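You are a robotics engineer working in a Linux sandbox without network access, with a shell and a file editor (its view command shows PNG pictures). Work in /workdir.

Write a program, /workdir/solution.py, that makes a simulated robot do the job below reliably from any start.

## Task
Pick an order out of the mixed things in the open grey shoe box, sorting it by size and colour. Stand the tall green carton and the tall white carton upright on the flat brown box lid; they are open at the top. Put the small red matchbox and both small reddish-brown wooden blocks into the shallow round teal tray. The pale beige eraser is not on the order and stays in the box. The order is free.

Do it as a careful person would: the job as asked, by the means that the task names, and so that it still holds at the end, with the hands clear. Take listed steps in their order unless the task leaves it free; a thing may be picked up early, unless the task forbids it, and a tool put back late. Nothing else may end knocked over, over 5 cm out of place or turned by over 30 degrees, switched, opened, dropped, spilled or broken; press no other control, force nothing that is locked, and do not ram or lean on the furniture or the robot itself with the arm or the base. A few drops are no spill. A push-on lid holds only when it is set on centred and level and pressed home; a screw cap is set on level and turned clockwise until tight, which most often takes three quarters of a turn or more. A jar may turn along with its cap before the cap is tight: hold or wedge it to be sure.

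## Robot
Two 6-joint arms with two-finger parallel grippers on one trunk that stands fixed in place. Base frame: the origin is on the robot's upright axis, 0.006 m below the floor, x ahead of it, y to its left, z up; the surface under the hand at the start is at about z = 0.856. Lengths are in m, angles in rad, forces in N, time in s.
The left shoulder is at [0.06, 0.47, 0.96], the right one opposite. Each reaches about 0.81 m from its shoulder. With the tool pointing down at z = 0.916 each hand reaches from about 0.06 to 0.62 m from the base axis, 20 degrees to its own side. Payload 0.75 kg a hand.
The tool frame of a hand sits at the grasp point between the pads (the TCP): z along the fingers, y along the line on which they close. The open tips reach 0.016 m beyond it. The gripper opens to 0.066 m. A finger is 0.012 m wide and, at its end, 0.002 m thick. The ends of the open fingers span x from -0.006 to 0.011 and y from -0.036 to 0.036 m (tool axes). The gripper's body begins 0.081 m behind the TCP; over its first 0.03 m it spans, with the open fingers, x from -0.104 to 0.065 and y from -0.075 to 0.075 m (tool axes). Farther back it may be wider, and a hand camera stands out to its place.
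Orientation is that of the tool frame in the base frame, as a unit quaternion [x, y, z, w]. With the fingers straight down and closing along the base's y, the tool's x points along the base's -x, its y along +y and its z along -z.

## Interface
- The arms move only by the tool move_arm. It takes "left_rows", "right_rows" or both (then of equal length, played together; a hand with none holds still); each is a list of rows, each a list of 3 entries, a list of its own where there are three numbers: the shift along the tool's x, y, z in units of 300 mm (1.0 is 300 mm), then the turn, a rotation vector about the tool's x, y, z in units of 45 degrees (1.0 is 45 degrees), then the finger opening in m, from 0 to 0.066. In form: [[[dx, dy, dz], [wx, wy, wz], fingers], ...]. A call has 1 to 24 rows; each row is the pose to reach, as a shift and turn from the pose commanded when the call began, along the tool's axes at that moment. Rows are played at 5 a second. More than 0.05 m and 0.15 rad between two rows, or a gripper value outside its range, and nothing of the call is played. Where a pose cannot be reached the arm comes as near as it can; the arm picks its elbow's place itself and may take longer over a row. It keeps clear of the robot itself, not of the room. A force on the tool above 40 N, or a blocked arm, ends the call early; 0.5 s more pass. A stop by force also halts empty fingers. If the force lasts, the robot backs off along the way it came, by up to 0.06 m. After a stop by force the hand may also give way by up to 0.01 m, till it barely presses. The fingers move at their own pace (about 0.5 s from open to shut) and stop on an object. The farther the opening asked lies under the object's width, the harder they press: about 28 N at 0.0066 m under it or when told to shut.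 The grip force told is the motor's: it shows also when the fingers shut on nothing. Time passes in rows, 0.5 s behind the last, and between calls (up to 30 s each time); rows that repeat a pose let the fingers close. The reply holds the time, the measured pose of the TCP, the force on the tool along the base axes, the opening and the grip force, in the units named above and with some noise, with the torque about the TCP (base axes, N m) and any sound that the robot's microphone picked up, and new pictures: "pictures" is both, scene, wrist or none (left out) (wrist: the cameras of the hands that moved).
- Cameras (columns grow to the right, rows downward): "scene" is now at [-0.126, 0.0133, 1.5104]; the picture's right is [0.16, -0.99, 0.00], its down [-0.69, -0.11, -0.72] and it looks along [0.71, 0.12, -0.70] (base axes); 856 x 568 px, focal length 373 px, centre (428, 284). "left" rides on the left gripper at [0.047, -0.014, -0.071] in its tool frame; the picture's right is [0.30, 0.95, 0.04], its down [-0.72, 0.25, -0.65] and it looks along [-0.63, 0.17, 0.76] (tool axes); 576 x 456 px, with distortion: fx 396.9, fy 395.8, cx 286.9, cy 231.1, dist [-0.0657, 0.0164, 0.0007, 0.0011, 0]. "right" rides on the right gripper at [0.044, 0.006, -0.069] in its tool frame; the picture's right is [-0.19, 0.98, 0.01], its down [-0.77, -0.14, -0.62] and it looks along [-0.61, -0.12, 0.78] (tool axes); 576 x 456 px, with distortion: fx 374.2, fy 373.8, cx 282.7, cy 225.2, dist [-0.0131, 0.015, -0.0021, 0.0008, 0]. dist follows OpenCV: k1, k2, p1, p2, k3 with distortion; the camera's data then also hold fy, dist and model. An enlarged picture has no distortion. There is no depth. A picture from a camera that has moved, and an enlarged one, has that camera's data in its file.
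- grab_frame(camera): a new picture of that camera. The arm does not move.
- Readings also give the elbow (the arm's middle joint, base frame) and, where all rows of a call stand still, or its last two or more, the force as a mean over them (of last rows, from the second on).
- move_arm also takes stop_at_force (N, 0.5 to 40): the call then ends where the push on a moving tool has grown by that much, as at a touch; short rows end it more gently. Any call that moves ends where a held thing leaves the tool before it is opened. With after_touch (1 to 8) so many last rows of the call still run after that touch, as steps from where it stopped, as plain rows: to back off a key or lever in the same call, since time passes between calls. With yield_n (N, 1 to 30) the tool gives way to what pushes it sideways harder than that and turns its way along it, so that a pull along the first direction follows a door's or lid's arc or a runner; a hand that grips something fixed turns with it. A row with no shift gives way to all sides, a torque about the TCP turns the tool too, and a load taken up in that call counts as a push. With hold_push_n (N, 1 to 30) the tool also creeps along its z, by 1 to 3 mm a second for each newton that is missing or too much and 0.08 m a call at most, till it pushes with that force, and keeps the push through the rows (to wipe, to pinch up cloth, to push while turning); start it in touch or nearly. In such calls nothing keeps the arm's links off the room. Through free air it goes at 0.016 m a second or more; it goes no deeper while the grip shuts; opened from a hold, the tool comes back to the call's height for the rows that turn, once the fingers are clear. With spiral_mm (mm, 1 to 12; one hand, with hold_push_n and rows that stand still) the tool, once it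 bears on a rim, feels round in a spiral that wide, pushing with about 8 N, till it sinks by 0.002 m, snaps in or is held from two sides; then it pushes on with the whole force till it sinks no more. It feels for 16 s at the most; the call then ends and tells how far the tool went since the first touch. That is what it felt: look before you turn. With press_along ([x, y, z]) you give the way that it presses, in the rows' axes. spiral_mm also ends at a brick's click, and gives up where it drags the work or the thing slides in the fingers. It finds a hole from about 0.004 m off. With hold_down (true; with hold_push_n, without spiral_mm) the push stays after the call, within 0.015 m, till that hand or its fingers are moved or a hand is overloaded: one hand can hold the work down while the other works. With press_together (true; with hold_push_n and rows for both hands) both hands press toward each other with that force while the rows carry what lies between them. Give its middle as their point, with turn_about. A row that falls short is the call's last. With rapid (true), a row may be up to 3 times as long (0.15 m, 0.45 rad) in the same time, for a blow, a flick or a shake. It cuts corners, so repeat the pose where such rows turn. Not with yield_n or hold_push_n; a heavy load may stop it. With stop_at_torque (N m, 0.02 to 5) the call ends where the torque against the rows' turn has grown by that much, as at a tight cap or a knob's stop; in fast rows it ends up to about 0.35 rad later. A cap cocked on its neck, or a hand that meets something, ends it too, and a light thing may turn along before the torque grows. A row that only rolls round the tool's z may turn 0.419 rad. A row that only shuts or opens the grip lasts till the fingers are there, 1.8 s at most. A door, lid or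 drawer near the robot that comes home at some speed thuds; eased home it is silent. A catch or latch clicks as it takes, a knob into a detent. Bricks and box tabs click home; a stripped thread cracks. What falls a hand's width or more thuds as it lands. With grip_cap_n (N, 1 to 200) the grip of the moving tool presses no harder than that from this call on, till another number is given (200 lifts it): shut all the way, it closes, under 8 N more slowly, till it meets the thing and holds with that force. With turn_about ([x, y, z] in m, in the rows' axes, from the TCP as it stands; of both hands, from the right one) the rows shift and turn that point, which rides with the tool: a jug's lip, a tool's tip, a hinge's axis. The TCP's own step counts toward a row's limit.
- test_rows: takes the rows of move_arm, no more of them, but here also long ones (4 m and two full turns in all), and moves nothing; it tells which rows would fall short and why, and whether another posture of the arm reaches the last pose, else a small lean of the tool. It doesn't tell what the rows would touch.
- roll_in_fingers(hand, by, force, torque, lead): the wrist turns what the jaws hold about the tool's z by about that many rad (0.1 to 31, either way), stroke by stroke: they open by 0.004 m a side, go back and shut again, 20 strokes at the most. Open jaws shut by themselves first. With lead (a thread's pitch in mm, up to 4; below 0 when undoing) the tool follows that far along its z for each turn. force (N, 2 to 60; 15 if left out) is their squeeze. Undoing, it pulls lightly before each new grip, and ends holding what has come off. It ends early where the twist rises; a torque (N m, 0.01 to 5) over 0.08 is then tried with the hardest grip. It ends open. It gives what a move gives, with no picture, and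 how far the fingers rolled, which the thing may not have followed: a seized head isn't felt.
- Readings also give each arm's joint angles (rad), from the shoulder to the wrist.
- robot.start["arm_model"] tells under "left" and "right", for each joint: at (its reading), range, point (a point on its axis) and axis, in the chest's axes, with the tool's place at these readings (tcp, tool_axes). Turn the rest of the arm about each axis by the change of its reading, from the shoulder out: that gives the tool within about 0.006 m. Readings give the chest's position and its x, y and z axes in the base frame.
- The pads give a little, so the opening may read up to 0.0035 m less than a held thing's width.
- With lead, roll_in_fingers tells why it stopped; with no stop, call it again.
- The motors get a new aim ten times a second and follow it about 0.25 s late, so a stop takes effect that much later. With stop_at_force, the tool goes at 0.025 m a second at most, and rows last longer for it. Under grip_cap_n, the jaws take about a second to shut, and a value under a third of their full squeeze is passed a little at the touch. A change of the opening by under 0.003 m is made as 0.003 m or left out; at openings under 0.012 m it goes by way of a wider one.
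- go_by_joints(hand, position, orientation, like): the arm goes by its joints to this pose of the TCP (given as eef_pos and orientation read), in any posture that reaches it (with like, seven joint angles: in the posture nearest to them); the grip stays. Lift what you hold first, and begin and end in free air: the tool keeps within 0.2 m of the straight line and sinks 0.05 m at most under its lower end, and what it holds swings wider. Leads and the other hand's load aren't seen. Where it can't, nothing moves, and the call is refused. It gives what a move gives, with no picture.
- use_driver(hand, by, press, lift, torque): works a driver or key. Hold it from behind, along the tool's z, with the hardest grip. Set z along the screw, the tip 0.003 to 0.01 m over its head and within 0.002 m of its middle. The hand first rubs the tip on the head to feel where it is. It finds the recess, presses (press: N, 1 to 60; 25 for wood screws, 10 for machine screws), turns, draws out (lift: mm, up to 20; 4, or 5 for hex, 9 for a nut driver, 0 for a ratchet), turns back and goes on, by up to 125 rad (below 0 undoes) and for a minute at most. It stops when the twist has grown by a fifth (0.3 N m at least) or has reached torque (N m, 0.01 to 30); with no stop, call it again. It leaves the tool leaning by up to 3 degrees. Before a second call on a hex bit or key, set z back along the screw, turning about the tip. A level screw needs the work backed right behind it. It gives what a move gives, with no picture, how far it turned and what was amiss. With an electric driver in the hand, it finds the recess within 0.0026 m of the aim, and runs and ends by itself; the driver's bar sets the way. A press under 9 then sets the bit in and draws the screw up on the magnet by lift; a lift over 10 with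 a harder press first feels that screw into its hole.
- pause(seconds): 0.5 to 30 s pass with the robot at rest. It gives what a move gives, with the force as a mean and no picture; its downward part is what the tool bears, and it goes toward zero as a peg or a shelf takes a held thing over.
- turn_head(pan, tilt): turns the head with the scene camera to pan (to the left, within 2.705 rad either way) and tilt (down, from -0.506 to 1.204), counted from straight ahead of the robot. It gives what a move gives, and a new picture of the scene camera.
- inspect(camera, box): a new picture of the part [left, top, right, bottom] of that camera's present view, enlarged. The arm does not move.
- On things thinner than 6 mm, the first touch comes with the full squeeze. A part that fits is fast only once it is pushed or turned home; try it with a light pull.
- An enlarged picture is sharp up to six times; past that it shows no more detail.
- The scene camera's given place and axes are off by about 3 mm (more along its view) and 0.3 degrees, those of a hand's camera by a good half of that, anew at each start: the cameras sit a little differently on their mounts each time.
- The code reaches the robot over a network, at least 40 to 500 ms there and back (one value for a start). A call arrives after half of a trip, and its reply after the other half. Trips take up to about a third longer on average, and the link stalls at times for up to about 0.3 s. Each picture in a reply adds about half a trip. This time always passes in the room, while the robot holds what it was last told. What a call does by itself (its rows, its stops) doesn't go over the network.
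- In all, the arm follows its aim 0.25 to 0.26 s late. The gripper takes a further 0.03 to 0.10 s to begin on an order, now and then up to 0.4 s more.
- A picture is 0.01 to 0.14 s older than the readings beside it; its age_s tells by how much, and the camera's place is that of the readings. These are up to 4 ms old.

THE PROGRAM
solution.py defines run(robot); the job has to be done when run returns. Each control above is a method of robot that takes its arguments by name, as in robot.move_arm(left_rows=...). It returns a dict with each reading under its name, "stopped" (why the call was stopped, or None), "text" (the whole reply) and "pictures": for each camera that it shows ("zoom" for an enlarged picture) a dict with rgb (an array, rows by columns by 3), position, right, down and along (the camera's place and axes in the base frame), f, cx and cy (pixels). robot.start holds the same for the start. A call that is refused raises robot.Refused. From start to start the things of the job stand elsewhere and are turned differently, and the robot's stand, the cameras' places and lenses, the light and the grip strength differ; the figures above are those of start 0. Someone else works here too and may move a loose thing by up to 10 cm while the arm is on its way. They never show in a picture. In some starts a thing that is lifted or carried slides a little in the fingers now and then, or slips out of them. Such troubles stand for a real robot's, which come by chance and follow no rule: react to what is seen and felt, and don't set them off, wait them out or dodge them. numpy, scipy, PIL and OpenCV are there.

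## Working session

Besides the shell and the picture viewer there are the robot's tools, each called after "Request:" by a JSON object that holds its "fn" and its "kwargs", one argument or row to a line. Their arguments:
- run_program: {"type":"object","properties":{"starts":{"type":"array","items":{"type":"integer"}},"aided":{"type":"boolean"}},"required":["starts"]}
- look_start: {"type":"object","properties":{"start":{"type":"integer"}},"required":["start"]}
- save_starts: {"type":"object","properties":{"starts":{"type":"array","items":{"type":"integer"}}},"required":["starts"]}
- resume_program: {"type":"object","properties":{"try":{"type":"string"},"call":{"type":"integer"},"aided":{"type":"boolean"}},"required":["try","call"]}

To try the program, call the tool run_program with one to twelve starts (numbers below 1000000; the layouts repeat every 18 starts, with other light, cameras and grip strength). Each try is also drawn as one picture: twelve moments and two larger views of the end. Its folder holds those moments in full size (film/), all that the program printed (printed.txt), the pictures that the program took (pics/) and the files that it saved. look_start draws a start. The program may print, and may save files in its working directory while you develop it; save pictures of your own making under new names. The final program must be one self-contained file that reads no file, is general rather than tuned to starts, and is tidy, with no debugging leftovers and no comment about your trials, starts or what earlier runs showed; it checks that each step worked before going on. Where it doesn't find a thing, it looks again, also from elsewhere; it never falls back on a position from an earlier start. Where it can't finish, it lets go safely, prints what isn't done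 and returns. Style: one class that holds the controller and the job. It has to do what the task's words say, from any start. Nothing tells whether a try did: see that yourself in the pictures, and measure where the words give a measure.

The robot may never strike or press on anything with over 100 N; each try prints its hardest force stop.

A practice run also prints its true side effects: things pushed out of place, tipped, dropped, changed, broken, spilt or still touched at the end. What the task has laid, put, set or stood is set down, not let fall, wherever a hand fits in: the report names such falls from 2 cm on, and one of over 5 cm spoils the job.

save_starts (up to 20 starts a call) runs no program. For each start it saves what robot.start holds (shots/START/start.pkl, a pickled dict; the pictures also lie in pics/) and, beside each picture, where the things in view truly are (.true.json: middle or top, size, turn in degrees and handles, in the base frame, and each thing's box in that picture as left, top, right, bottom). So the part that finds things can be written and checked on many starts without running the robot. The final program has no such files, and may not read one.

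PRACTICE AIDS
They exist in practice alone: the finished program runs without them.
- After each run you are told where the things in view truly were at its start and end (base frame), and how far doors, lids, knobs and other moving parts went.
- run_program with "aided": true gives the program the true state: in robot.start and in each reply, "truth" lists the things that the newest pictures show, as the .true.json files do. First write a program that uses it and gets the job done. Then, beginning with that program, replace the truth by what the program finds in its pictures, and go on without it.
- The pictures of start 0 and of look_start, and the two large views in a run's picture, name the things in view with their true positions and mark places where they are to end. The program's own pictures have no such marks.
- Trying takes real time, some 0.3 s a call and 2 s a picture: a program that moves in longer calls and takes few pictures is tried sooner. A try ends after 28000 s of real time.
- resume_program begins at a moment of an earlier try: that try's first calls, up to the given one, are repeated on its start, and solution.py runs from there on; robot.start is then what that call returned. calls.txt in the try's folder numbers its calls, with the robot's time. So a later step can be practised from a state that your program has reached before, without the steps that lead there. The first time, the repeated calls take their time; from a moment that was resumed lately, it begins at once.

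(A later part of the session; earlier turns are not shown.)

```bash
cd /workdir && cat src/f_job.py
```

```text
# ---------------------------------------------------------------- the controller and the job

# How far each joint gives for each metre of the tool's lever, and how much more under a carton.
SAG, CARTON_SAG = np.array([[0, 0.0435, 0.017, 0.035, 0.025, 0], [0, 0.029, 0.011, 0.054, 0.036, 0]])
# How far friction holds each joint back; in the shoulder it grows with the load.
FRICTION = np.array([0.0023, 0, 0.007, 0.0013, 0.003, 0.0033])
# The doubt in each joint's zero, and in the place of an arm against the scene camera.
ARM_DOUBT = np.array([0.018, 0.018, 0.018, 0.04, 0.04, 0.05, 0.004, 0.004, 0.004])
PARKING_HEIGHT = 1.18
CARTON_GRIP, SMALL_GRIP = 24, 12
HEAD_POSES = ((-0.05, 0.85), (0.2, 0.75), (-0.3, 0.75), (0.0, 0.95))
MOST_MOVES, MOST_SETBACKS = 15, 5


def droop(hand, joints, drag, laden):
    """How far the joints come to rest from their command; `drag` tells which way each was last turned."""
    levers, friction = -error_slopes(hand, joints)[2, :6], FRICTION.copy()
    friction[1] = levers[1] * (0.05 if laden else 0.035)
    return levers * (SAG + laden * CARTON_SAG) - drag * friction


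def paced(hand, joints, pace):
    """A path of joint angles as batches of rows, each of which starts and ends gently."""
    positions, axes = forward(hand, joints)
    steps = np.max([norm(np.diff(positions, axis=0)), 0.2 * abs(np.diff(joints, axis=0)).max(1),
                    0.3 * norm(spin_vector(axes[1:] @ np.swapaxes(axes[:-1], 1, 2)))], axis=0)
    marks = np.r_[0, np.cumsum(steps / pace + 1e-6)]
    count = int(np.ceil(marks[-1] / 19))
    rows = np.arange(int(np.ceil(marks[-1] / count)) + 3)
    speeds = np.minimum(np.minimum(rows, rows[::-1]) + 0.6, 3)
    return [np.array([np.interp(marks[-1] / count * (batch + np.cumsum(speeds) / speeds.sum()), marks, angles)
                      for angles in joints.T]).T for batch in range(count)]


class OrderPicker:
    """Drives the two arms and does the job. A step that fails raises RuntimeError and is tried anew."""

    def __init__(self, robot):
        self.robot, self.readings = robot, dict(robot.start)
        self.things, self.small, self.scene = {}, [], None
        self.arms = {hand: self.new_arm(hand) for hand in SIDE}
        self.setbacks = 0

    def new_arm(self, hand):
        position = np.array(self.readings[f"{hand}_eef_pos"])
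        axes = Rotation.from_quat(self.readings[f"{hand}_orientation"]).as_matrix()
        camera = make_view(self.readings["pictures"][hand])
        camera.eye, camera.axes = (camera.eye - position) @ axes, axes.T @ camera.axes
        return Record(hand=hand, camera=camera, command=(position, axes), strength=LIFTING_LEVER,
                      opening=OPEN, laden=False, drag=np.zeros(6), trail=[], failed_grasps=[],
                      errors=np.zeros(9), covariance=np.diag(ARM_DOUBT ** 2), sightings=0)

    # ------------------------------------------------------------ readings

    def call(self, control, **arguments):
        try:
            reply = getattr(self.robot, control)(**arguments)
        except self.robot.Refused as refusal:
            raise RuntimeError(f"{control} was refused: {refusal}") from refusal
        self.readings.update(reply)
        return reply

    def joints(self, hand):
        return np.delete(self.readings[f"{hand}_joint angles"], 2)

    def pose(self, hand):
        """The pose of the tool, corrected by what the cameras have shown."""
        errors = self.arms[hand].errors
        position, axes = forward(hand, self.joints(hand) + errors[:6])
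        return position + errors[6:], axes

    def grip_width(self, hand):
        return self.readings[f"{hand}_grip_width"]

    def upward_force(self, hand):
        return self.readings[f"{hand}_contact_force"][2]

    def holding(self, hand):
        return self.arms[hand].opening == 0 and self.grip_width(hand) > 0.007

    def others(self, thing=None):
        return [other for other in [*self.things.values(), *self.small] if other is not thing]

    # ------------------------------------------------------------ moving

    def play(self, hand, positions, axes, **options):
        """Sends poses of the tool, as the motors count them, in one call; tells why it ended early."""
        arm = self.arms[hand]
        origin, frame = arm.command
        shifts, turns = (positions - origin) @ frame / 0.3, spin_vector(frame.T @ axes) / (np.pi / 4)
        rows = [[shift, twist, float(arm.opening)] for shift, twist in zip(shifts.tolist(), turns.tolist())]
        reply = self.call("move_arm", **{f"{hand}_rows": rows}, **options)
        stop = reply["stopped"] or ("out of reach" if "out of reach" in reply["text"] else None)
        arm.command = positions[-1], axes[-1]
        if stop:
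            for either in SIDE:
                self.anchor(either)
        return stop

    def anchor(self, hand):
        """Tells an arm to stay where it is, so that the pose from which its rows are counted is known."""
        arm, joints = self.arms[hand], self.joints(hand)
        arm.drag = np.zeros(6)
        position, axes = arm.command = forward(hand, joints - droop(hand, joints, arm.drag, arm.laden))
        with contextlib.suppress(RuntimeError):
            self.call("go_by_joints", hand=hand, like=self.readings[f"{hand}_joint angles"],
                      position=position.tolist(), orientation=Rotation.from_matrix(axes).as_quat().tolist())

    def set_fingers(self, hand, opening, **options):
        arm = self.arms[hand]
        arm.opening = opening
        self.play(hand, *(np.array([part] * 2) for part in arm.command), **options)

    def drive(self, hand, path, pace, retries=3):
        """Takes the joints along a path, with commands that allow for sag and friction.

        On a stretched arm friction alone can read as a large force; it then goes on more slowly.
        """
        arm, aim = self.arms[hand], self.joints(hand)
        if pose_gaps(*forward(hand, aim), arm.command) > 0.035:
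            self.play(hand, *swing(hand, arm.command, forward(hand, aim)))
        batches = paced(hand, np.r_[[aim], path], pace)
        for number, batch in enumerate(batches):
            commands = []
            for row in batch:
                arm.drag, aim = np.clip(arm.drag + np.clip((row - aim) / 0.004, -0.7, 0.7), -1, 1), row
                commands.append(row - droop(hand, row, arm.drag, arm.laden))
            stop = self.play(hand, *forward(hand, np.array(commands)))
            reached = norm(batch - self.joints(hand)).argmin()
            arm.trail += list(batch[:reached + 1])
            if stop and retries and "force" in stop and self.joints(hand)[2] < 1.2:
                rest = np.concatenate([batch[reached:], *batches[number + 1:]])
                return self.drive(hand, rest, max(pace / 2, 0.005), retries - 1)
            if stop:
                raise RuntimeError(f"the {hand} arm stopped: {stop}")

    def follow(self, hand, positions, axes, pace=0.033):
        """Takes the tool through true poses, and gives its offset from the last."""
        errors = self.arms[hand].errors
        self.drive(hand, np.atleast_2d(inverse(hand, positions - errors[6:], axes)) - errors[:6], pace)
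        return self.pose(hand)[0] - np.atleast_2d(positions)[-1]

    def travel(self, hand, position, axes):
        """Takes an empty hand to a pose, over whatever is in the way."""
        things = self.others() + [hand_bounds(other, OPEN, *self.pose(other)) for other in SIDE if other != hand]
        self.follow(hand, *route(hand, self.pose(hand), (position, axes), self.arms[hand].opening, things))

    def park(self, hand):
        """Takes a hand to its own side, out of the scene camera's way."""
        position = np.array([0.33, SHOULDER[hand][1], PARKING_HEIGHT])
        if norm(self.pose(hand)[0] - position) > 0.03:
            self.travel(hand, position, turn("YZ", -0.5, -1.5 * SIDE[hand]) @ DOWN)
            self.anchor(hand)

    def clear_hands(self, but=None):
        for hand in SIDE:
            if hand != but:
                self.park(hand)

    def wake(self, hand):
        """Parks a hand before anything is known of what lies below it."""
        self.anchor(hand)
        self.follow(hand, *rise(hand, *self.pose(hand), PARKING_HEIGHT))
        self.park(hand)

    # ------------------------------------------------------------ pictures

    def scene_view(self, points, border):
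        """An enlarged scene picture around the points, with the arms masked."""
        points = (points[:, None] + grid((-border, border), (-border, border), [0])).reshape(-1, 3)
        pixels = project(self.scene, points)
        box = np.clip([pixels.min(0), pixels.max(0)], 0, self.scene.usable.shape[::-1]).astype(int)
        view = make_view(self.call("inspect", camera="scene", box=box.ravel().tolist())["pictures"]["zoom"])
        for hand, arm in self.arms.items():
            position, axes = self.pose(hand)
            links = np.array([SHOULDER[hand], self.readings[f"{hand}_elbow"],
                              position - WRIST_TO_TCP * axes[:, 2], position - 0.12 * axes[:, 2]])
            parts = [(links[at:at + 2, None] + grid(*[(-0.026, 0.026)] * 3)).reshape(-1, 3) for at in range(3)]
            for part in parts + [carry(cloud, position, axes) for cloud in hand_points(hand, arm.opening)]:
                view.usable[silhouette(view, part)] = 0
        return view

    def hand_view(self, hand):
        """A picture from a hand, set right by the landmarks, which also tell the arm's errors."""
        arm = self.arms[hand]
        self.set_fingers(hand, arm.opening, pictures="wrist")
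        view = changed(make_view(self.readings["pictures"][hand]), eye=arm.camera.eye, axes=arm.camera.axes)
        position, axes = self.pose(hand)
        view = mounted(past_fingers(view, self.grip_width(hand)), position, axes)
        slopes = error_slopes(hand, self.joints(hand) + arm.errors[:6])
        covariance = arm.covariance + np.diag([0] * 6 + [0.002 ** 2] * 3) + np.diag(ARM_DOUBT / 12) ** 2
        if not arm.sightings:
            covariance = np.linalg.inv(np.linalg.inv(covariance) + slopes[:3].T @ slopes[:3] / 0.007 ** 2)
        wobble = 0.008 * np.r_[np.cross(np.eye(3), position - points_of(self.things["box"], UP / 2)).T, np.eye(3)]
        expected = slopes @ covariance @ slopes.T + wobble @ wobble.T
        aligned, step, rest, score = align(view, position, expected, [self.things[name] for name in HOLDERS],
                                           [self.things[name] for name in CARTONS])
        if score < 0.5:
            return view
        gain = covariance @ slopes.T @ np.linalg.inv(expected)
        arm.errors, arm.covariance = arm.errors + gain @ step, covariance - gain @ (expected - rest) @ gain.T
        arm.sightings += 1
        return aligned

    def look_down(self, hand, points, distance, earlier):
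        """Looks at some points with a hand's camera, from another side than the earlier times."""
        earlier.append(outlook(self.arms[hand], points, distance, self.others(), earlier))
        self.clear_hands(but=hand)
        self.arms[hand].opening = OPEN
        self.travel(hand, *earlier[-1])
        return self.hand_view(hand)

    def calibrate(self, hand):
        """Shows the box to a hand's camera from two sides, and gives those views."""
        arm, earlier, views = self.arms[hand], [], []
        rim = points_of(self.things["box"], grid(*[np.linspace(-0.55, 0.55, 5)] * 2, [1]))
        while len(views) < 2:
            if len(earlier) == 4:
                raise RuntimeError(f"the {hand} hand's camera does not make out the box")
            sightings = arm.sightings
            view = self.look_down(hand, rim, 0.31, earlier)
            if arm.sightings > sightings:
                views.append(view)
        return views

    # ------------------------------------------------------------ finding the things

    def nearest_hand(self, name):
        return min(SIDE, key=lambda hand: norm(SHOULDER[hand] - self.things[name].position))

    def places_on(self, name, thing):
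        """The places where a thing can stand in the box, on the lid or in the tray."""
        holder = self.things[name]
        level = holder.size[2] if name == "lid" else FLOOR
        places = places_around(holder.position + level * UP, (0.2, 0.2), thing)
        return places[margin(holder, places) > 0.35 * thing.size.min()]

    def places_beside(self, name, thing):
        """The free places of the table to the left and the right of the lid or the tray."""
        places = places_around(self.things[name].position, (0.17, 0.25), thing)
        in_line = abs(within(self.things["box"], places)[:, 0]) < 0.125
        return places[in_line & on_table(places, self.others())]

    def survey(self, pan, tilt):
        """Finds the box, the lid, the tray and the cartons with the scene camera."""
        self.scene = make_view(self.call("turn_head", pan=pan, tilt=tilt)["pictures"]["scene"])
        box = new_thing("box", [0.42, 0, 0.85])
        box = find(self.scene, box, places_around(box.position, (0.22, 0.5), box), [], doubt=(0.012, 0, 0))
        close = self.scene_view(corners(box) + 0.04 * UP, 0.07)
        found = [refine([close], box, [], (0.005, 0, 0))]
        for name in ("lid", "tray"):
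            thing = new_thing(name, found[0].position)
            thing = find(self.scene, thing, places_around(thing.position, (0.22, 0.7), thing), found)
            found.append(refine([self.scene_view(corners(thing), 0.08)], thing, found))
        for thing in found:
            if thing.match < SEEN:
                raise RuntimeError(f"the {thing.name} is not found")
        self.things = dict(zip(HOLDERS, found))
        for name in CARTONS:
            carton = new_thing(name, box.position)
            self.things[name] = find(close, carton, self.places_on("box", carton), self.others(), doubt=CARTON_DOUBT)

    def measure_cartons(self):
        """Fits the cartons to the scene camera's view and a hand's views together, which tells their heights."""
        views = [self.scene_view(corners(self.things["box"]) + 0.04 * UP, 0.07)]
        views += self.calibrate(self.nearest_hand("lid"))
        for name in CARTONS * 2:
            self.things[name] = refine(views, self.things[name], self.others(self.things[name]), CARTON_DOUBT)

    def relocate(self, view, name):
        """Looks for a large thing anew if a picture does not show it in its place; tells whether it has moved."""
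        thing = self.things[name]
        others = [other for other in self.things.values() if other is not thing]
        thing.match = match_of(view, thing, others)
        if thing.match > WELL_SEEN:
            return False
        grounds = [places_around(thing.position, (0.14, 0.14), thing)]
        if name in CARTONS:
            grounds = [self.places_on("box", thing), self.places_on("lid", thing), self.places_beside("lid", thing)]
        found = best_of(find(view, thing, places, others) for places in grounds)
< truncated lines 281-303 >
...ALL, expected - len(ordered(found)))
            if len(found) == len(ordered(found)):
                found += find_small(view, places, large + found, ("eraser",), 1)
            missed = ~shows(view, unseen) | hidden(view.eye, unseen, solids(*large))
            unseen = unseen[missed] if missed.sum() > 5 else unseen
        return found

    def take_stock(self):
        """Finds the small things: in the tray, then in the box, and on the table if none is left there."""
        hand, block, large = self.nearest_hand("tray"), new_thing("block", UP), list(self.things.values())
        in_tray = self.places_on("tray", block)
        self.small = find_small(self.scene_view(corners(self.things["tray"]), 0.06), in_tray, large)
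        if len(self.small) == SMALL_COUNT:
            return
        if not self.arms[hand].sightings:
            self.calibrate(hand)
        self.small = self.small + self.scan(hand, self.places_on("box", block), SMALL_COUNT - len(self.small))
        if self.waiting_small():
            return
        self.small = max(self.small_in_tray(), ordered(self.scan(hand, in_tray, SMALL_COUNT)), key=len)
        if len(self.small) == SMALL_COUNT:
            return
        beside = self.places_beside("tray", block)
        near_box = beside[:, 1] > self.things["tray"].position[1]
        for places in (beside[near_box], beside[~near_box]):
            if not self.waiting_small():
                self.small += self.scan(hand, places, SMALL_COUNT - len(ordered(self.small)))

    # ------------------------------------------------------------ handling

    def plan_delivery(self, thing, grasps, others):
        box, lid, tray = (self.things[name] for name in HOLDERS)
        if thing.name in CARTONS:
            return plan_onto_lid(thing, grasps, box, lid, others)
        return plan_into_tray(thing, grasps, box, tray, others)

    def plan_shifts(self, thing, grasps, others, taker):
        """Ways to move a thing within the box, the cheapest first."""
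        box = self.things["box"]
        plans = plan_relays(thing, grasps, box, others, taker.hand)
        if thing.name in SMALL and margin(box, thing.position) > 0:
            for arm, helper in itertools.permutations(self.arms.values()):
                brace = plan_brace(helper, box, others)
                if brace.cost < TOO_COSTLY:
                    plans += plan_drags(arm, thing, brace, others)
        return sorted(plans, key=lambda plan: plan.cost)

    def plan_next(self, things, holder):
        """The best move for one of the things: to its holder, or within the box to where that is easier."""
        taker, choices = self.arms[self.nearest_hand(holder)], []
        for thing in things:
            others = self.others(thing)
            grasps = [grasp for arm in self.arms.values() for grasp in best_grasps(arm, thing, others)]
            choices.append((thing, grasps, others))
        best = cheapest(self.plan_delivery(*choice) for choice in choices)
        if best.cost < DETOUR + 1:
            return best
        for thing, grasps, others in choices:
            for shift in self.plan_shifts(thing, grasps, others, taker):
                if shift.cost + DETOUR + 0.5 < min(best.cost, TOO_COSTLY):
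                    onward = best_grasps(taker, placed(shift), others)
                    shift.cost += DETOUR + self.plan_delivery(placed(shift), onward, others).cost
                    best = cheapest([best, shift])
        if best.cost > TOO_COSTLY:
            raise RuntimeError(f"nothing is found that a hand can take to the {holder}")
        return best

    def approach(self, thing, grasp):
        """Takes a hand to where its way in begins."""
        positions, axes = way_in(thing, grasp)
        self.arms[grasp.hand].opening = grasp.opening
        self.travel(grasp.hand, positions[0], axes[0])

    def hover(self, thing, grasp):
        """Takes a hand over a thing and, if its camera has the thing in sight, sets its pose by a last look."""
        arm = self.arms[grasp.hand]
        if not arm.sightings:
            self.calibrate(arm.hand)
        arm.failed_grasps.append(grasp_pose(thing, grasp))
        self.clear_hands(but=arm.hand)
        self.approach(thing, grasp)
        view = self.hand_view(arm.hand)
        if grasp.sight < 0.5:
            return
        seen = find_again(view, thing, self.others(thing))
        if seen.match < 0.55 or displacement(seen, thing) > 0.016:
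            raise RuntimeError(f"the {thing.name} is not where it was")
        thing.position = seen.position
        thing.axes = turn("Z", yaw_of(thing) + np.arctan(np.tan(yaw_of(seen) - yaw_of(thing))))

    def reach_in(self, thing, grasp):
        """Lowers the open fingers around a thing in steps; if one lands on something, tries further aside."""
        hand, (positions, axes) = grasp.hand, way_in(thing, grasp)
        across, outward = axes[-1][:, 1], unit(positions[0] - positions[-1])
        step, aside, shifts = 1, 0.0, None
        while step < len(positions):
            moment = np.array(self.readings[f"{hand}_moment"])
            lag = self.follow(hand, positions[step] + aside * across, axes[step], 0.009) @ outward
            if lag < 0.009 and (step == len(positions) - 1 or self.upward_force(hand) < 18):
                step += 1
                continue
            if shifts is None:
                side = np.copysign(1, np.cross(across, UP) @ (self.readings[f"{hand}_moment"] - moment))
                shifts = [side * shift for shift in (0.004, -0.004, 0.008, -0.008)]
            if not shifts:
                raise RuntimeError(f"the fingers do not get down around the {thing.name}")
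            step, aside = max(step - 2, 0), shifts.pop(0)

    def take(self, thing, grasp):
        hand = grasp.hand
        self.hover(thing, grasp)
        try:
            self.reach_in(thing, grasp)
            self.set_fingers(hand, 0, grip_cap_n=CARTON_GRIP if thing.name in CARTONS else SMALL_GRIP)
            if not self.holding(hand) or abs(self.grip_width(hand) - grasp.width) > 0.01:
                raise RuntimeError(f"the fingers have missed the {thing.name}")
        except RuntimeError:
            self.let_go(thing, grasp)
            raise
        self.arms[hand].laden, self.arms[hand].trail = thing.name in CARTONS, [self.joints(hand)]

    def carry_along(self, plan, part, pace):
        hand = plan.grasp.hand
        positions, axes = carrying_path(plan.thing, plan.grasp, plan.place, plan.twist, plan.height)
        lag = self.follow(hand, positions[part], axes[part], pace)
        if not self.holding(hand):
            raise RuntimeError(f"the {plan.thing.name} has slipped out of the fingers")
        if norm(lag[:2]) > 0.012 or lag[2] < -0.017:
            arm = self.arms[hand]
            if arm.laden and lever(hand, *self.pose(hand)) > arm.strength - 0.03:
                arm.strength -= 0.015
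            raise RuntimeError(f"the {hand} arm lags behind with the {plan.thing.name}")

    def deliver(self, plan):
        """Carries a held thing to just above its place, planning anew if things have moved; gives the last plan."""
        thing, pace = plan.thing, 0.018 if plan.thing.name in CARTONS else 0.025
        for _ in range(4):
            plan, tray = changed(plan, thing=changed(thing)), self.things["tray"]
            delivered = [other for other in self.small_in_tray() if other is not thing]
            self.carry_along(plan, slice(0, 2), 0.008)
            self.carry_along(plan, slice(2, WAY_UP.stop), pace)
            for part, lift in ((WAY_ACROSS, plan.height - plan.place[2]), (WAY_DOWN, 0.025)):
                self.carry_along(plan, part, pace)
                thing.position, thing.axes = plan.place + lift * UP, placed(plan).axes
                if self.look_around(thing):
                    break
            else:
                return plan
            for other in delivered:
                other.position = other.position + self.things["tray"].position - tray.position
            plan = self.plan_delivery(thing, [plan.grasp], self.others(thing))
            if plan.cost > TOO_COSTLY:
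                break
        raise RuntimeError(f"no place is found for the {thing.name}")

    def set_down(self, thing, grasp):
        """Lowers a held thing until it is felt to rest; right where it is, if its place was not reached."""
        hand, (position, axes) = grasp.hand, grasp_pose(thing, grasp)
        step, most_lag = (0.005, 0.007) if thing.name in CARTONS else (0.003, 0.005)
        if norm(self.pose(hand)[0] - position) > 0.06:
            position = self.pose(hand)[0] - 0.012 * UP
        for height in np.arange(0.012, self.things["box"].position[2] - position[2] - 0.01, -step):
            lag = self.follow(hand, position + height * UP, axes, 0.006)[2]
            if lag > (0.002 if self.upward_force(hand) > 13 else most_lag) or not self.holding(hand):
                return

    def let_go(self, thing, grasp):
        """Stops pressing, opens the fingers where they are, and draws them out."""
        hand, arm = grasp.hand, self.arms[grasp.hand]
        arm.laden, arm.drag = False, np.zeros(6)
        try:
            position, axes = self.pose(hand)
            self.follow(hand, position + (0.005 if thing.name in SMALL else 0) * UP, axes)
        finally:
            self.set_fingers(hand, min(OPEN, max(grasp.opening, self.grip_width(hand) + 0.006)))
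        self.withdraw(thing, grasp)

    def withdraw(self, thing, grasp):
        """Draws the fingers out the way they came in, from wherever they are."""
        positions, axes = way_in(thing, grasp)
        self.follow(grasp.hand, positions[::-1] + self.pose(grasp.hand)[0] - positions[-1], axes[::-1], 0.015)

    def carry_out(self, plan):
        """Takes a thing and sets it down as planned; if that cannot be done, puts it back."""
        thing, grasp, arm = plan.thing, plan.grasp, self.arms[plan.grasp.hand]
        self.take(thing, grasp)
        rest = changed(thing)
        try:
            rest = placed(self.deliver(plan))
            arm.failed_grasps.pop()
        except RuntimeError:
            if self.holding(arm.hand):
                self.drive(arm.hand, arm.trail[::-1], 0.015)
            raise
        finally:
            thing.position, thing.axes = rest.position, rest.axes
            self.release(thing, grasp)

    def press(self, thing, grasp):
        """Lowers the shut fingers until they bear lightly on a thing; gives how far below it they are aimed."""
        position, axes = grasp_pose(thing, grasp)
        for depth in np.arange(-0.006, 0.026, 0.004):
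            if self.follow(grasp.hand, position - depth * UP, axes, 0.006)[2] > 0.007:
                return depth
        raise RuntimeError(f"the {grasp.hand} hand does not feel the {thing.name}")

    def drag(self, plan):
        """Draws a small thing along under the tips of the fingers, while the other hand holds the box."""
        thing, grasp, wall, hold = plan.thing, plan.grasp, plan.brace.thing, plan.brace.grasp
        self.hover(thing, grasp)
        self.approach(wall, hold)
        try:
            self.reach_in(wall, hold)
            self.set_fingers(hold.hand, 0, grip_cap_n=SMALL_GRIP)
            places = np.linspace(thing.position, plan.place, 7) - self.press(thing, grasp) * UP
            self.follow(grasp.hand, *grasp_pose(changed(thing, position=places), grasp), 0.005)
        finally:
            try:
                self.withdraw(thing, grasp)
            finally:
                self.let_go(wall, hold)

    def release(self, thing, grasp):
        """Sets a thing down and lets go of it, if it is still in the fingers."""
        if self.holding(grasp.hand):
            try:
                self.set_down(thing, grasp)
            finally:
                self.let_go(thing, grasp)
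        self.arms[grasp.hand].laden = False

    # ------------------------------------------------------------ the job

    def waiting_cartons(self):
        return [carton for carton in map(self.things.get, CARTONS)
                if carton.match < SEEN or margin(self.things["lid"], corners(carton)).min() < 0]

    def small_in_tray(self):
        return [thing for thing in ordered(self.small) if margin(self.things["tray"], thing.position) > 0]

    def waiting_small(self):
        return [thing for thing in ordered(self.small) if margin(self.things["tray"], thing.position) <= 0]

    def next_carton(self):
        """Makes one move with a carton; tells whether both were standing on the lid."""
        for name in CARTONS:
            self.seek_carton(name)
        waiting = self.waiting_cartons()
        if waiting:
            self.carry_out(self.plan_next([carton for carton in waiting if carton.match >= SEEN], "lid"))
        return not waiting

    def next_small(self):
        """Makes one move with a small thing; tells whether all were lying in the tray."""
        self.take_stock()
        done = len(self.small_in_tray()) == SMALL_COUNT
        if not done:
            plan = self.plan_next(self.waiting_small(), "tray")
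            (self.carry_out if plan.grasp.opening else self.drag)(plan)
        return done

    def prepare(self, pan, tilt):
        """Parks the hands and finds the large things."""
        for hand in SIDE:
            self.wake(hand)
        self.survey(pan, tilt)
        self.measure_cartons()
        return True

    def step_back(self):
        self.clear_hands()
        self.look_around()

    def attempt(self, step, *arguments):
        """Gives what a step tells, or None if it fails."""
        try:
            return step(*arguments)
        except (RuntimeError, ValueError) as trouble:
            print("Setback:", trouble)
            self.setbacks += 1
            return None

    def repeat(self, step):
        """Repeats a step until it finds its part of the job done, or has failed too often."""
        self.setbacks = 0
        for _ in range(MOST_MOVES):
            done = self.attempt(step)
            self.attempt(self.step_back)
            if done or self.setbacks >= MOST_SETBACKS:
                return

    def work(self):
        """Does both parts of the job, checks both again, and says what is left."""
        if not any(self.attempt(self.prepare, *head) for head in HEAD_POSES):
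            print("Not done: nothing was moved, as the box, the lid and the tray were not made out.")
            return
        for step in (self.next_carton, self.next_small) * 2:
            self.repeat(step)
        left = [f"the {carton.name} is not seen on the lid" for carton in self.waiting_cartons()]
        if len(self.small_in_tray()) < SMALL_COUNT:
            left.append(f"only {len(self.small_in_tray())} of the {SMALL_COUNT} small things are seen in the tray")
        print("Not done: " + "; ".join(left) + "." if left else "The order is complete.")


def run(robot):
    OrderPicker(robot).work()
```

```bash
cd /workdir && sed -n 278,306p src/f_job.py; cat src/a_geom.py
```

```text
        if name in CARTONS:
            grounds = [self.places_on("box", thing), self.places_on("lid", thing), self.places_beside("lid", thing)]
        found = best_of(find(view, thing, places, others) for places in grounds)
        if found.match < max(SEEN, thing.match + 0.08):
            return False
        self.things[name] = found
        return displacement(found, thing) > 0.015

    def look_around(self, held=None):
        """Checks with the scene camera where the large things are; tells whether any has moved."""
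        view = self.scene_view(np.concatenate([corners(thing) for thing in self.things.values()]), 0.1)
        return any([self.relocate(view, name) for name, thing in self.things.items() if thing is not held])

    def seek_carton(self, name):
        """Looks with the hands' cameras for a carton that the scene camera does not make out."""
        for holder in ("lid", "box"):
            if self.things[name].match < SEEN:
                points = self.places_on(holder, self.things[name])[::7] + 0.12 * UP
                self.relocate(self.look_down(self.nearest_hand("lid"), points, 0.31, []), name)

    def scan(self, hand, places, expected):
        """The small things on some places, seen by a hand from as many sides as it takes to find those expected."""
        large, earlier, found, unseen = list(self.things.values()), [], [], places[::29] + 0.02 * UP
        while len(unseen) and len(earlier) < 3 and len(ordered(found)) < expected:
            view = self.look_down(hand, unseen, 0.29, earlier)
            found += find_small(view, places, large + found, SMALL, expected - len(ordered(found)))
            if len(found) == len(ordered(found)):
                found += find_small(view, places, large + found, ("eraser",), 1)
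            missed = ~shows(view, unseen) | hidden(view.eye, unseen, solids(*large))
"""Picks an order out of a shoe box: two cartons onto the lid, three small things into the tray.

Things are found by fitting their outlines to the edges in the pictures. The shoe box serves as
the landmark by which each hand camera corrects the pose that its arm reports. Grasps are chosen
from a grid of candidates by reach and by the room that is left around the hand.
"""
import contextlib
import functools
import itertools
from types import SimpleNamespace as Record

import cv2
import numpy as np
from scipy.spatial.transform import Rotation

# ---------------------------------------------------------------- the arms

SIDE = {"left": -1, "right": 1}
SHOULDER = {hand: np.array([0.06, -0.47 * side, 0.96]) for hand, side in SIDE.items()}
UPPER_ARM, ELBOW_CRANK, FOREARM, WRIST_TO_TCP = 0.30585, 0.19595, 0.3, 0.19974
TOOL_IN_LINK = np.array([[0.0, 0, 1], [0, 1, 0], [-1, 0, 0]])
DOWN = np.diag([-1.0, 1, -1])
UP = np.array([0.0, 0, 1])
OPEN = 0.066


def turn(axes, *angles):
    """Rotation matrices for turns about the moving axes; the angles may be arrays."""
    angles = np.stack(np.broadcast_arrays(*angles), -1)
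    flat = Rotation.from_euler(axes, angles.reshape(-1, len(axes))).as_matrix()
    return flat.reshape(angles.shape[:-1] + (3, 3))


def spin(vectors):
    """Rotation matrices for rotation vectors."""
    return Rotation.from_rotvec(vectors.reshape(-1, 3)).as_matrix().reshape(vectors.shape + (3,))


def spin_vector(matrix):
    return Rotation.from_matrix(matrix).as_rotvec()


def norm(vectors):
    return np.linalg.norm(vectors, axis=-1)


def unit(vectors):
    return vectors / np.maximum(norm(vectors), 1e-9)[..., None]


def carry(points, position, axes):
    """Points of a frame in the base frame, for one pose of that frame or for many."""
    return points @ np.swapaxes(axes, -1, -2) + np.asarray(position)[..., None, :]


def forward(hand, joints):
    """Position and axes of the tool for one set of joint angles or many."""
    side = SIDE[hand]
    waist, shoulder, elbow, roll, pitch, twist = np.moveaxis(joints, -1, 0)
    upper_arm = turn("ZY", side * waist, shoulder + ELBOW_CRANK)
    forearm = turn("ZYX", side * waist, shoulder + elbow - np.pi / 2, side * roll)
    link = forearm @ turn("YX", pitch, side * twist)
    tcp = UPPER_ARM * upper_arm[..., 2] + FOREARM * forearm[..., 0] + WRIST_TO_TCP * link[..., 0]
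    return SHOULDER[hand] + tcp, link @ TOOL_IN_LINK


def inverse(hand, position, axes):
    """Joint angles for one tool pose or many; beyond its reach the arm comes out straight."""
    side = SIDE[hand]
    wrist = position - WRIST_TO_TCP * axes[..., 2] - SHOULDER[hand]
    heading = np.arctan2(wrist[..., 1], wrist[..., 0])
    cosine = (norm(wrist) ** 2 - UPPER_ARM ** 2 - FOREARM ** 2) / (2 * UPPER_ARM * FOREARM)
    bend = np.arccos(np.clip(cosine, -1, 1))
    lean = (np.arctan2(norm(wrist[..., :2]), wrist[..., 2])
            - np.arctan2(FOREARM * np.sin(bend), UPPER_ARM + FOREARM * np.cos(bend)))
    rest = np.swapaxes(turn("ZY", heading, lean + bend - np.pi / 2), -1, -2) @ axes @ TOOL_IN_LINK.T
    return np.stack([side * heading, lean - ELBOW_CRANK, bend + ELBOW_CRANK,
                     side * np.arctan2(rest[..., 1, 0], -rest[..., 2, 0]),
                     np.arccos(np.clip(rest[..., 0, 0], -1, 1)),
                     side * np.arctan2(rest[..., 0, 1], rest[..., 0, 2])], -1)


def error_slopes(hand, joints):
    """Shift and turn of the tool for an error in each joint's zero and in the place of the arm."""
    positions, axes = forward(hand, joints + np.r_[np.zeros((1, 6)), 1e-4 * np.eye(6)])
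    steps = np.c_[positions[1:] - positions[0], spin_vector(axes[1:] @ axes[0].T)]
    return np.c_[steps.T / 1e-4, np.eye(6, 3)]
```

```bash
cd /workdir && cat src/e_plan.py
```

```text
# ---------------------------------------------------------------- planning

PINCH = np.array([0.003, 0.0, 0.01])
EASY_REACH, LOADED_REACH = 0.556, 0.53
LIFTING_LEVER = 0.57
HEADROOM = 0.032
DETOUR, TOO_COSTLY = 2.0, 24.0
TWISTS = np.radians(np.arange(-135, 136, 15))


def frame_points(low, high, spacing):
    """Points along the edges of a cuboid and over its face at the high z."""
    points = grid(*[np.linspace(a, b, int(np.ceil((b - a) / spacing)) + 1) for a, b in zip(low, high)])
    outermost = np.isclose(points, low) | np.isclose(points, high)
    return points[(outermost.sum(1) > 1) | np.isclose(points[:, 2], high[2])]


def skin_of(thing):
    """Points along a thing's edges and over its underside, in its own frame."""
    return frame_points(-thing.size / 2, thing.size / 2, thing.size.max() / 8) * [1, 1, -1] + thing.size[2] / 2 * UP


def finger_points(opening):
    """Points on the tapering part of the finger on the tool's +y side."""
    back, across, outer = grid(np.linspace(0, 1, 9), (-1, 0, 1), (0, 1)).T
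    return np.c_[0.003 * (1 - back) + across * (0.006 + 0.027 * back),
                 opening / 2 + 0.002 * back + outer * (0.003 + 0.024 * back), 0.016 - 0.063 * back]


def past_fingers(camera, opening):
    """A view that is given in the tool's frame, with the fingers taken out of its usable part."""
    first, second = (silhouette(camera, finger_points(opening) * [1, side, 1], 8) for side in (1, -1))
    return changed(camera, usable=camera.usable * ~(first | second))


def hand_points(hand, opening):
    """Points on the fingers with their slides, and on the gripper's body, in the tool's frame."""
    finger = np.r_[finger_points(opening), frame_points([-0.024, opening / 2 + 0.004, -0.073],
                                                        [0.024, opening / 2 + 0.029, -0.055], 0.016)]
    rail = frame_points([-0.028, -0.075, -0.098], [0.025, 0.075, -0.073], 0.015)
    camera = frame_points([0.043, -0.012, -0.09], [0.067, 0.012, -0.068], 0.0125) + [0, 0.015 * SIDE[hand], 0]
    bracket = frame_points([-0.104, -0.022, -0.137], [-0.03, 0.022, -0.096], 0.015)
    wrist = frame_points([-0.04, -0.04, -0.22], [0.04, 0.04, -0.135], 0.03)
    return np.r_[finger, finger * [1, -1, 1]], np.r_[rail, camera, bracket, wrist]


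def hand_bounds(hand, opening, position, axes):
    """An upright cuboid around a hand, as a thing."""
    points = carry(np.concatenate(hand_points(hand, opening)), position, axes)
    size = np.ptp(points, axis=0)
    return new_thing("hand", points.min(0) + size * [0.5, 0.5, 0], size=size + [0.02, 0.02, 0.1])


def clutter_behind(holder):
    """A cuboid that stands for whatever is on the table behind the box, the lid or the tray."""
    extent = np.ptp(corners(holder), axis=0) / 2
    return holder.position + [extent[0] + 0.17, 0, 0.075], np.eye(3), np.array([0.15, extent[1], 0.075])


def clearance(points, things):
    """How far a body, given by its points in one pose or many, stays clear of the things.

    It has to be wholly inside the box or wholly outside it, and may brush a small thing.
    """
    cuboids, room = [], 1.0
    for thing in things:
        if thing.name in HOLDERS:
            cuboids.append(clutter_behind(thing))
        else:
            cuboids += solids(changed(thing, size=thing.size - 0.004 * (thing.size.max() < 0.1) * (1 - UP)))
        if thing.name == "box":
            inward, above = margin(thing, points), points[..., 2] - top_of(thing)
            room = np.maximum(beyond(inward - WALL, above).min(-1), beyond(-inward, above).min(-1))
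    return np.minimum(room, gaps(points, cuboids).min(-1))


def shortfall(value, limit, ample):
    """A cost that is nil for an ample value, 2 at the limit and grows steeply beyond it."""
    lack = np.maximum((ample - value) / (ample - limit), 0)
    return 2 * lack ** 2 + 30 * np.maximum(lack - 1, 0)


def strain(hand, positions, axes):
    """Cost of tool poses that bring the arm near full stretch, or a joint near its end."""
    _, shoulder, elbow, roll, pitch, twist = np.moveaxis(inverse(hand, positions, axes), -1, 0)
    return (shortfall(elbow, 0.72, 0.95) + shortfall(elbow, 2.9, 2.6) + shortfall(shoulder, 1.15, 1.0)
            + shortfall(abs(roll), 2.2, 1.6) + shortfall(pitch, 2.1, 1.95) + shortfall(pitch, 0.2, 0.45)
            + shortfall(abs(twist), 2.9, 2.75))


def lever(hand, positions, axes):
    """How far out from the shoulder the weight of an arm and a carton hangs, for these tool poses."""
    return norm((positions - 0.25 * WRIST_TO_TCP * axes[..., 2] - SHOULDER[hand])[..., :2])


def effort(grasp, positions, axes, may_slide):
    """Cost of paths that take a carton far out, above all where the shoulder has to raise it."""
    joints, levers = inverse(grasp.hand, positions, axes), lever(grasp.hand, positions, axes)
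    raised_at = (levers[..., :-1] * (np.diff(joints[..., 1]) < -0.003)).max(-1)
    return (np.minimum(shortfall(raised_at, grasp.strength, grasp.strength - 0.025), 4 if may_slide else np.inf)
            + shortfall(levers.max(-1), 0.608, 0.56) + shortfall(joints[..., 2].min(-1), 1.0, 1.2))


def eased(hand, positions, axes, pivots, most, reach=EASY_REACH):
    """Tool poses leant about the pivots toward the shoulder, as far as reach asks and `most` allows."""
    out, wrist = pivots - SHOULDER[hand], positions - WRIST_TO_TCP * axes[..., 2] - pivots
    hinge = unit(np.cross(out, UP))
    along, across = (out * wrist).sum(-1), (out * np.cross(wrist, hinge)).sum(-1)
    wanted = (reach ** 2 - norm(out) ** 2 - norm(wrist) ** 2) / 2 / np.hypot(along, across)
    lean = np.clip(np.arccos(np.clip(wanted, -1, 1)) - np.arctan2(across, along) % (2 * np.pi), 0, most)
    turns = spin(hinge * lean[..., None])
    return pivots + (turns @ (positions - pivots)[..., None])[..., 0], turns @ axes


def rise(hand, position, axes, height):
    """Poses of the tool on its way straight up to a height."""
    steps = np.linspace(0, max(height - position[2], 0), 7)
    positions = position + steps[:, None] * UP
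    return eased(hand, positions, axes, positions, np.clip(8 * (steps - 0.01), 0, 1.2))


def swing(hand, start, end):
    """Poses of the tool while the joints turn evenly from one pose to another."""
    return forward(hand, np.linspace(inverse(hand, *start), inverse(hand, *end), 18))


def route(hand, start, end, opening, things):
    """Poses that take an empty hand up, across and down, no higher than the obstacles call for."""
    cloud, routes = np.concatenate(hand_points(hand, opening)), []
    for height in np.arange(min(start[0][2], end[0][2]), max(start[0][2], end[0][2], 1.2) + 0.03, 0.03):
        up, down = rise(hand, *start, height), rise(hand, *end, height)
        across = swing(hand, (up[0][-1], up[1][-1]), (down[0][-1], down[1][-1]))
        poses = [np.concatenate([first, second, third[::-1]]) for first, second, third in zip(up, across, down)]
        room = clearance(carry(cloud, *poses), things)
        away = [norm(carry(cloud[::20], *poses) - carry(cloud[::20], *pose)).max(-1) for pose in (start, end)]
        wanted = np.minimum(0.03, np.minimum(room[0] + 0.1 * away[0], room[-1] + 0.1 * away[1]))
        routes.append((shortfall((room - wanted).min(), -0.015, 0) + strain(hand, *poses).max() + height, poses))
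    return min(routes, key=lambda entry: entry[0])[1]


def mounted(camera, position, axes):
    """A view that is given in the tool's frame, in the base frame."""
    return changed(camera, eye=position + axes @ camera.eye, axes=axes @ camera.axes)


def pose_gaps(positions, axes, pose):
    """How far tool poses are from another one, a turn counted at the fingers' length."""
    return norm(positions - pose[0]) + 0.06 * norm(spin_vector(axes @ pose[1].T))


def outlook(arm, points, distance, things, earlier):
    """A tool pose from which an arm's camera looks down on the points, unlike the earlier poses."""
    hand, camera = arm.hand, past_fingers(arm.camera, OPEN)
    forth, aside, roll = grid((-0.2, 0, 0.2, 0.4), (-0.4, -0.2, 0, 0.2, 0.4), np.arange(24) * np.pi / 12).T
    looking = turn("YXZ", -forth, aside, roll) @ DOWN
    axes = looking @ camera.axes.T
    positions = points.mean(0) - distance * looking[..., 2] - axes @ camera.eye
    way = abs(inverse(hand, positions, axes) - inverse(hand, *arm.command)).max(-1)
    missed = np.mean(~shows(camera, (points - positions[:, None]) @ axes), axis=-1)
    costs = (strain(hand, positions, axes) + 6 * missed + 3 * (forth ** 2 + aside ** 2) + 0.15 * way
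             + sum(shortfall(pose_gaps(positions, axes, pose), 0.04, 0.18) for pose in earlier))
    best = np.argsort(costs)[:60]
    room = clearance(carry(np.concatenate(hand_points(hand, OPEN)), positions[best], axes[best]), things)
    best = best[np.argmin(costs[best] + shortfall(room, 0.025, 0.05))]
    return positions[best], axes[best]


def carton_grasps(carton):
    """Grasps across a carton, over its middle, with the hand's camera looking down."""
    way, tilt, depth, aside = grid((0, np.pi), np.radians(np.arange(-6, 80, 6)),
                                   (0.031, 0.037, 0.044, 0.052), (-1, 0, 1)).T
    axes = turn("XZY", -0.05 * aside, way, tilt) @ DOWN
    play = (OPEN - carton.size[1]) / 2
    offsets = np.c_[0 * aside, 0.5 * play * aside, carton.size[2] - depth] - axes @ PINCH
    costs = 0.4 * tilt ** 2 + shortfall(depth, 0.022, 0.052) + 0.8 * abs(aside)
    return [Record(offset=offsets, axes=axes, cost=costs, opening=OPEN, width=carton.size[1])]


def small_grasps(thing):
    """Grasps across a small thing and along it, with the finger tips down on the ground."""
    way, skew, tilt, roll = np.radians(grid((0, 180), range(-20, 21, 10), range(-48, 49, 8), range(-20, 21, 5))).T
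    families = []
    for (quarter, width), spare in itertools.product(enumerate(thing.size[1::-1]), (0.013, 0.022)):
        opening = min(width + spare, OPEN)
        axes = turn("ZXY", quarter * np.pi / 2 + way + skew, roll, tilt) @ DOWN
        offsets = -axes @ PINCH * [1, 1, 0]
        offsets[:, 2] = abs(axes[:, 2]) @ [0.006, opening / 2, 0.016] - 0.003 * axes[:, 2, 0]
        play = opening * np.cos(skew) * np.cos(roll) - 0.012 * abs(np.sin(skew)) - width
        bite = thing.size[2] - (opening + width) / 2 * abs(np.sin(roll))
        costs = (6 * skew ** 2 + 0.8 * tilt ** 2 + 5 * roll ** 2
                 + shortfall(play, 0.005, 0.02) + shortfall(bite, 0.004, 0.012))
        families.append(Record(offset=offsets, axes=axes, cost=costs, opening=opening, width=width))
    return families


def touches(thing):
    """Ways to set the tips of the shut fingers on top of a small thing, in the form of grasps."""
    way, tilt, roll = np.radians(grid(range(0, 360, 15), range(-40, 41, 8), range(-36, 37, 6))).T
    axes = turn("ZXY", way, roll, tilt) @ DOWN
    tips = [0.003, 0, 0.016] - np.clip(0.04 * axes[:, 2], -0.006, 0.006) * [1, 0.5, 0]
    offsets = thing.size[2] * UP - (axes @ tips[..., None])[..., 0]
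    return [Record(offset=offsets + [along * thing.size[0], 0, 0], axes=axes,
                   cost=tilt ** 2 + roll ** 2 + 2 * abs(along), opening=0.0) for along in (-0.25, 0, 0.25)]


def grasp_pose(thing, grasp):
    return thing.position + (thing.axes @ grasp.offset[..., None])[..., 0], thing.axes @ grasp.axes


def way_in(thing, grasp):
    """Seven tool poses, from where the hand hovers over a thing down to the grasp."""
    position, axes = grasp_pose(thing, grasp)
    positions = carry(np.linspace(1, 0, 7)[:, None] * grasp.back, position, thing.axes)
    above = positions[..., 2] - thing.position[..., None, 2] - thing.size[2]
    return eased(grasp.hand, positions, axes[..., None, :, :], positions, np.clip(5 * (above - 0.005), 0, 0.3))


def best_grasps(arm, thing, others, families=None, count=24):
    """The grasps of a thing that leave an arm most reach and room, each with its way in."""
    hand, grasps, top = arm.hand, [], points_of(thing, grid((-0.5, 0, 0.5), (-0.5, 0, 0.5), [1]))
    for family in families or (carton_grasps if thing.name in CARTONS else small_grasps)(thing):
        (fingers, body), camera = hand_points(hand, family.opening), past_fingers(arm.camera, family.opening)

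        def crowding(positions, axes):
            room = np.minimum(clearance(carry(fingers, positions, axes), others),
                              clearance(carry(body, positions, axes), others + [thing]) - 0.002)
            return shortfall(room, 0.001, 0.012)

        positions, axes = grasp_pose(thing, family)
        family.cost += sum(shortfall(pose_gaps(positions, axes, pose), -0.01, 0.03) for pose in arm.failed_grasps)
        costs = family.cost + strain(hand, positions, axes)
        likely = np.flatnonzero(costs < 5)
        likely = likely[np.argsort(costs[likely] + crowding(positions[likely], axes[likely]))]
        distinct = np.sort(np.unique(axes[likely].round(3), axis=0, return_index=True)[1])
        for index in likely[distinct[:count]]:
            offset, axes = family.offset[index], family.axes[index]
            ways = []
            for slant in (0, 0.5, 1):
                back = unit((1 - slant) * (UP - axes[2, 1] * axes[:, 1]) - slant * axes[:, 2])
                back *= min((thing.size[2] + 0.052 - offset[2]) / back[2], 0.16)
                grasp = changed(family, hand=hand, strength=arm.strength, offset=offset, axes=axes, back=back)
                poses = way_in(thing, grasp)
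                view = mounted(camera, poses[0][0], poses[1][0])
                grasp.sight = np.mean(shows(view, top) & ~hidden(view.eye, top, solids(*others)))
                grasp.cost = (family.cost[index] + strain(hand, *poses).max() + crowding(*poses).max()
                              + 4 * (1 - grasp.sight) ** 2)
                ways.append(grasp)
            grasps.append(cheapest(ways))
    return sorted(grasps, key=lambda grasp: grasp.cost)[:count]


def cheapest(choices):
    return min(choices, key=lambda choice: choice.cost, default=Record(cost=np.inf))


# A carrying path has six poses on the way up, seven on the way across and six on the way down.
WAY_UP, WAY_ACROSS, WAY_DOWN = slice(0, 6), slice(5, 14), slice(13, 18)
PROGRESS = np.r_[np.zeros(5), np.linspace(0, 1, 9), np.ones(5)]
LIFTED = np.r_[np.linspace(0, 1, 6), np.ones(7), np.linspace(1, 0, 6)]


def carrying_path(thing, grasp, place, twist, height):
    """Tool poses that carry a thing at a height to a place, or to each of many, and turn it by `twist`."""
    feet = thing.position + PROGRESS[:, None] * (place - thing.position)[..., None, :]
    feet[..., 2] += LIFTED * (height - feet[..., 2])
    axes = turn("Z", yaw_of(thing) + PROGRESS * np.asarray(twist)[..., None])
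    lean, reach = (0.35, LOADED_REACH) if thing.name in CARTONS else (0.9, EASY_REACH)
    ground = np.where(PROGRESS > 0, place[..., 2:], np.minimum(place[..., 2:], thing.position[2]))
    lean *= np.clip((feet[..., 2] - ground - 0.025) / 0.09, 0, 1)
    positions, axes = eased(grasp.hand, feet + axes @ grasp.offset, axes @ grasp.axes, feet, lean, reach)
    dip = abs((axes @ grasp.axes.T)[..., 2, :2]) @ thing.size[:2] / 2
    return positions + dip[..., None] * UP, axes


def plan_move(thing, grasps, holder, spots, spot_costs, height, others, twists=TWISTS):
    """The cheapest way to carry a thing, with one of the grasps, to one of the spots on a holder."""
    index, twists = np.repeat(range(len(spots)), len(twists)), np.tile(twists, len(spots))
    places, basic = carry(spots[index], holder.position, holder.axes), spot_costs[index] + 0.08 * twists ** 2
    skin, standing = skin_of(thing), turn("Z", yaw_of(thing) + twists)
    sides = carry(skin[skin[:, 2] > 0.005], places, standing)
    basic += shortfall(np.minimum(clearance(sides, others), margin(holder, sides).min(-1) - WALL), 0.008, 0.025)
    shortlist = []
    for grasp in grasps:
        hand = grasp.hand
        positions, axes = carrying_path(thing, grasp, places, twists, height)
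        leaving = way_in(changed(thing, position=places, axes=standing), grasp)
        costs = (grasp.cost + basic + np.maximum(strain(hand, positions, axes).max(1), strain(hand, *leaving).max(1))
                 + shortfall(abs(np.diff(inverse(hand, positions, axes), axis=1)).max((1, 2)), 1.0, 0.5))
        if thing.name in CARTONS:
            costs += effort(grasp, positions, axes, holder.name == "box")
        shortlist += [Record(thing=thing, grasp=grasp, holder=holder, place=places[at], twist=twists[at],
                             height=height, cost=costs[at]) for at in np.argsort(costs)[:40]]
    plans = []
    for plan in sorted(shortlist, key=lambda plan: plan.cost)[:200]:
        if plan.cost > min(cheapest(plans).cost - 0.1, TOO_COSTLY):
            break
        positions, axes = carrying_path(thing, plan.grasp, plan.place, plan.twist, height)
        cloud = np.concatenate(hand_points(plan.grasp.hand, plan.grasp.opening))
        leaving = way_in(placed(plan), plan.grasp)
        room = clearance(np.r_[carry(cloud, positions[1:], axes[1:]), carry(cloud, *leaving)], others).min()
        held = clearance(carry((skin - plan.grasp.offset) @ plan.grasp.axes, positions, axes), others)
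        plan.cost += (shortfall(room, 0.001, 0.012) + shortfall(held[WAY_ACROSS][1:].min(), 0.006, 0.025)
                      + shortfall(held[WAY_UP].min() - min(held[0], 0.012), -0.011, 0))
        plans.append(plan)
    return cheapest(plans)


def placed(plan):
    """The thing of a plan as it will stand afterwards."""
    return changed(plan.thing, position=plan.place, axes=turn("Z", yaw_of(plan.thing) + plan.twist))


def plan_onto_lid(carton, grasps, box, lid, others):
    """The best way to stand a carton on the lid; the first one goes to the half far from the box."""
    half = np.sign(within(lid, box.position)[1])
    for other in others:
        if other.name in CARTONS and margin(lid, other.position) > 0:
            half = np.sign(within(lid, other.position)[1])
    spots = grid((-0.025, 0, 0.025), np.linspace(-0.085, 0.085, 7), [lid.size[2]])
    costs = (norm(spots[:, :2] - [0, -0.07 * half]) / 0.08) ** 2
    return plan_move(carton, grasps, lid, spots, costs, top_of(box) + HEADROOM, others)


def plan_relays(thing, grasps, box, others, taker):
    """For each turn, the best way to lift a thing to a place in the box nearer to the hand that takes it on."""
    span, urge = (0.117, 35) if thing.name in CARTONS else (0.06, 2)
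    spots = grid((-0.032, -0.018, 0, 0.025), np.linspace(-span, span, 19), [FLOOR])
    distances = np.maximum(norm((spots - within(box, SHOULDER[taker]))[:, :2]), 0.53)
    costs = urge * (distances - distances.min())
    return [plan_move(thing, grasps, box, spots, costs, thing.position[2] + HEADROOM, others, [twist])
            for twist in TWISTS]


def plan_brace(arm, box, others):
    """The best way for a hand to hold the box by its near wall, leaning out over its own end."""
    near, end = np.sign(within(box, SHOULDER[arm.hand])[:2])
    spot = [near * (box.size[0] - WALL) / 2, end * (box.size[1] / 2 - 0.055), box.size[2] - 0.014]
    wall = new_thing("wall", box.position + box.axes @ spot, yaw_of(box) + end * np.pi / 2, (0.02, WALL, 0.014))
    tilt, way = np.radians(grid(range(0, 31, 10), (0, 180))).T
    axes = turn("YZ", tilt, way) @ DOWN
    family = Record(offset=-axes @ PINCH, axes=axes, cost=2 * (tilt.max() - tilt), opening=0.04)
    grasp = cheapest(best_grasps(arm, wall, [other for other in others if other is not box], [family]))
    return Record(thing=wall, grasp=grasp, cost=grasp.cost)


def plan_drags(arm, thing, brace, others):
    """Ways to drag a small thing over the floor of the box, toward the hand that holds the box."""
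    grasp = brace.grasp
    others = others + [hand_bounds(grasp.hand, 0, *grasp_pose(brace.thing, grasp))]
    grasps, cloud = best_grasps(arm, thing, others, touches(thing), 60), np.concatenate(hand_points(arm.hand, 0))
    ahead, plans = unit((brace.thing.position - thing.position) * [1, 1, 0]), []
    for veer, length in itertools.product((-0.5, -0.25, 0, 0.25, 0.5), (0.035, 0.055, 0.075)):
        places = thing.position + np.linspace(0, length, 7)[:, None] * (turn("Z", veer) @ ahead)
        play = clearance(carry(skin_of(thing), places, thing.axes), others)
        basic = 0.5 * brace.cost + veer ** 2 + shortfall(play.min() - min(play[0], 0.012), -0.004, 0)
        ways = []
        for grasp in grasps:
            poses = grasp_pose(changed(thing, position=places), grasp)
            costs = strain(arm.hand, *poses) + shortfall(clearance(carry(cloud, *poses), others), 0.001, 0.012)
            ways.append(Record(thing=thing, grasp=grasp, brace=brace, place=places[-1], twist=0.0,
                               cost=basic + grasp.cost + costs.max() - costs[0]))
        plans.append(cheapest(ways))
    return plans


def plan_into_tray(thing, grasps, box, tray, others):
    """The best way to lay a small thing into the tray, at best on one of three spots around its middle."""
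    radius, angle = grid((0.025, 0.042), np.arange(12) * np.pi / 6).T
    spots = np.c_[radius * np.cos(angle), radius * np.sin(angle), np.full(len(angle), FLOOR)] @ tray.axes
    costs = 60 * (0.042 - radius) + 0.6 * (1 - np.cos(3 * angle)) + 0.2 * (1 - np.cos(angle))
    return plan_move(thing, grasps, tray, spots, costs, top_of(box) + HEADROOM, others)
```

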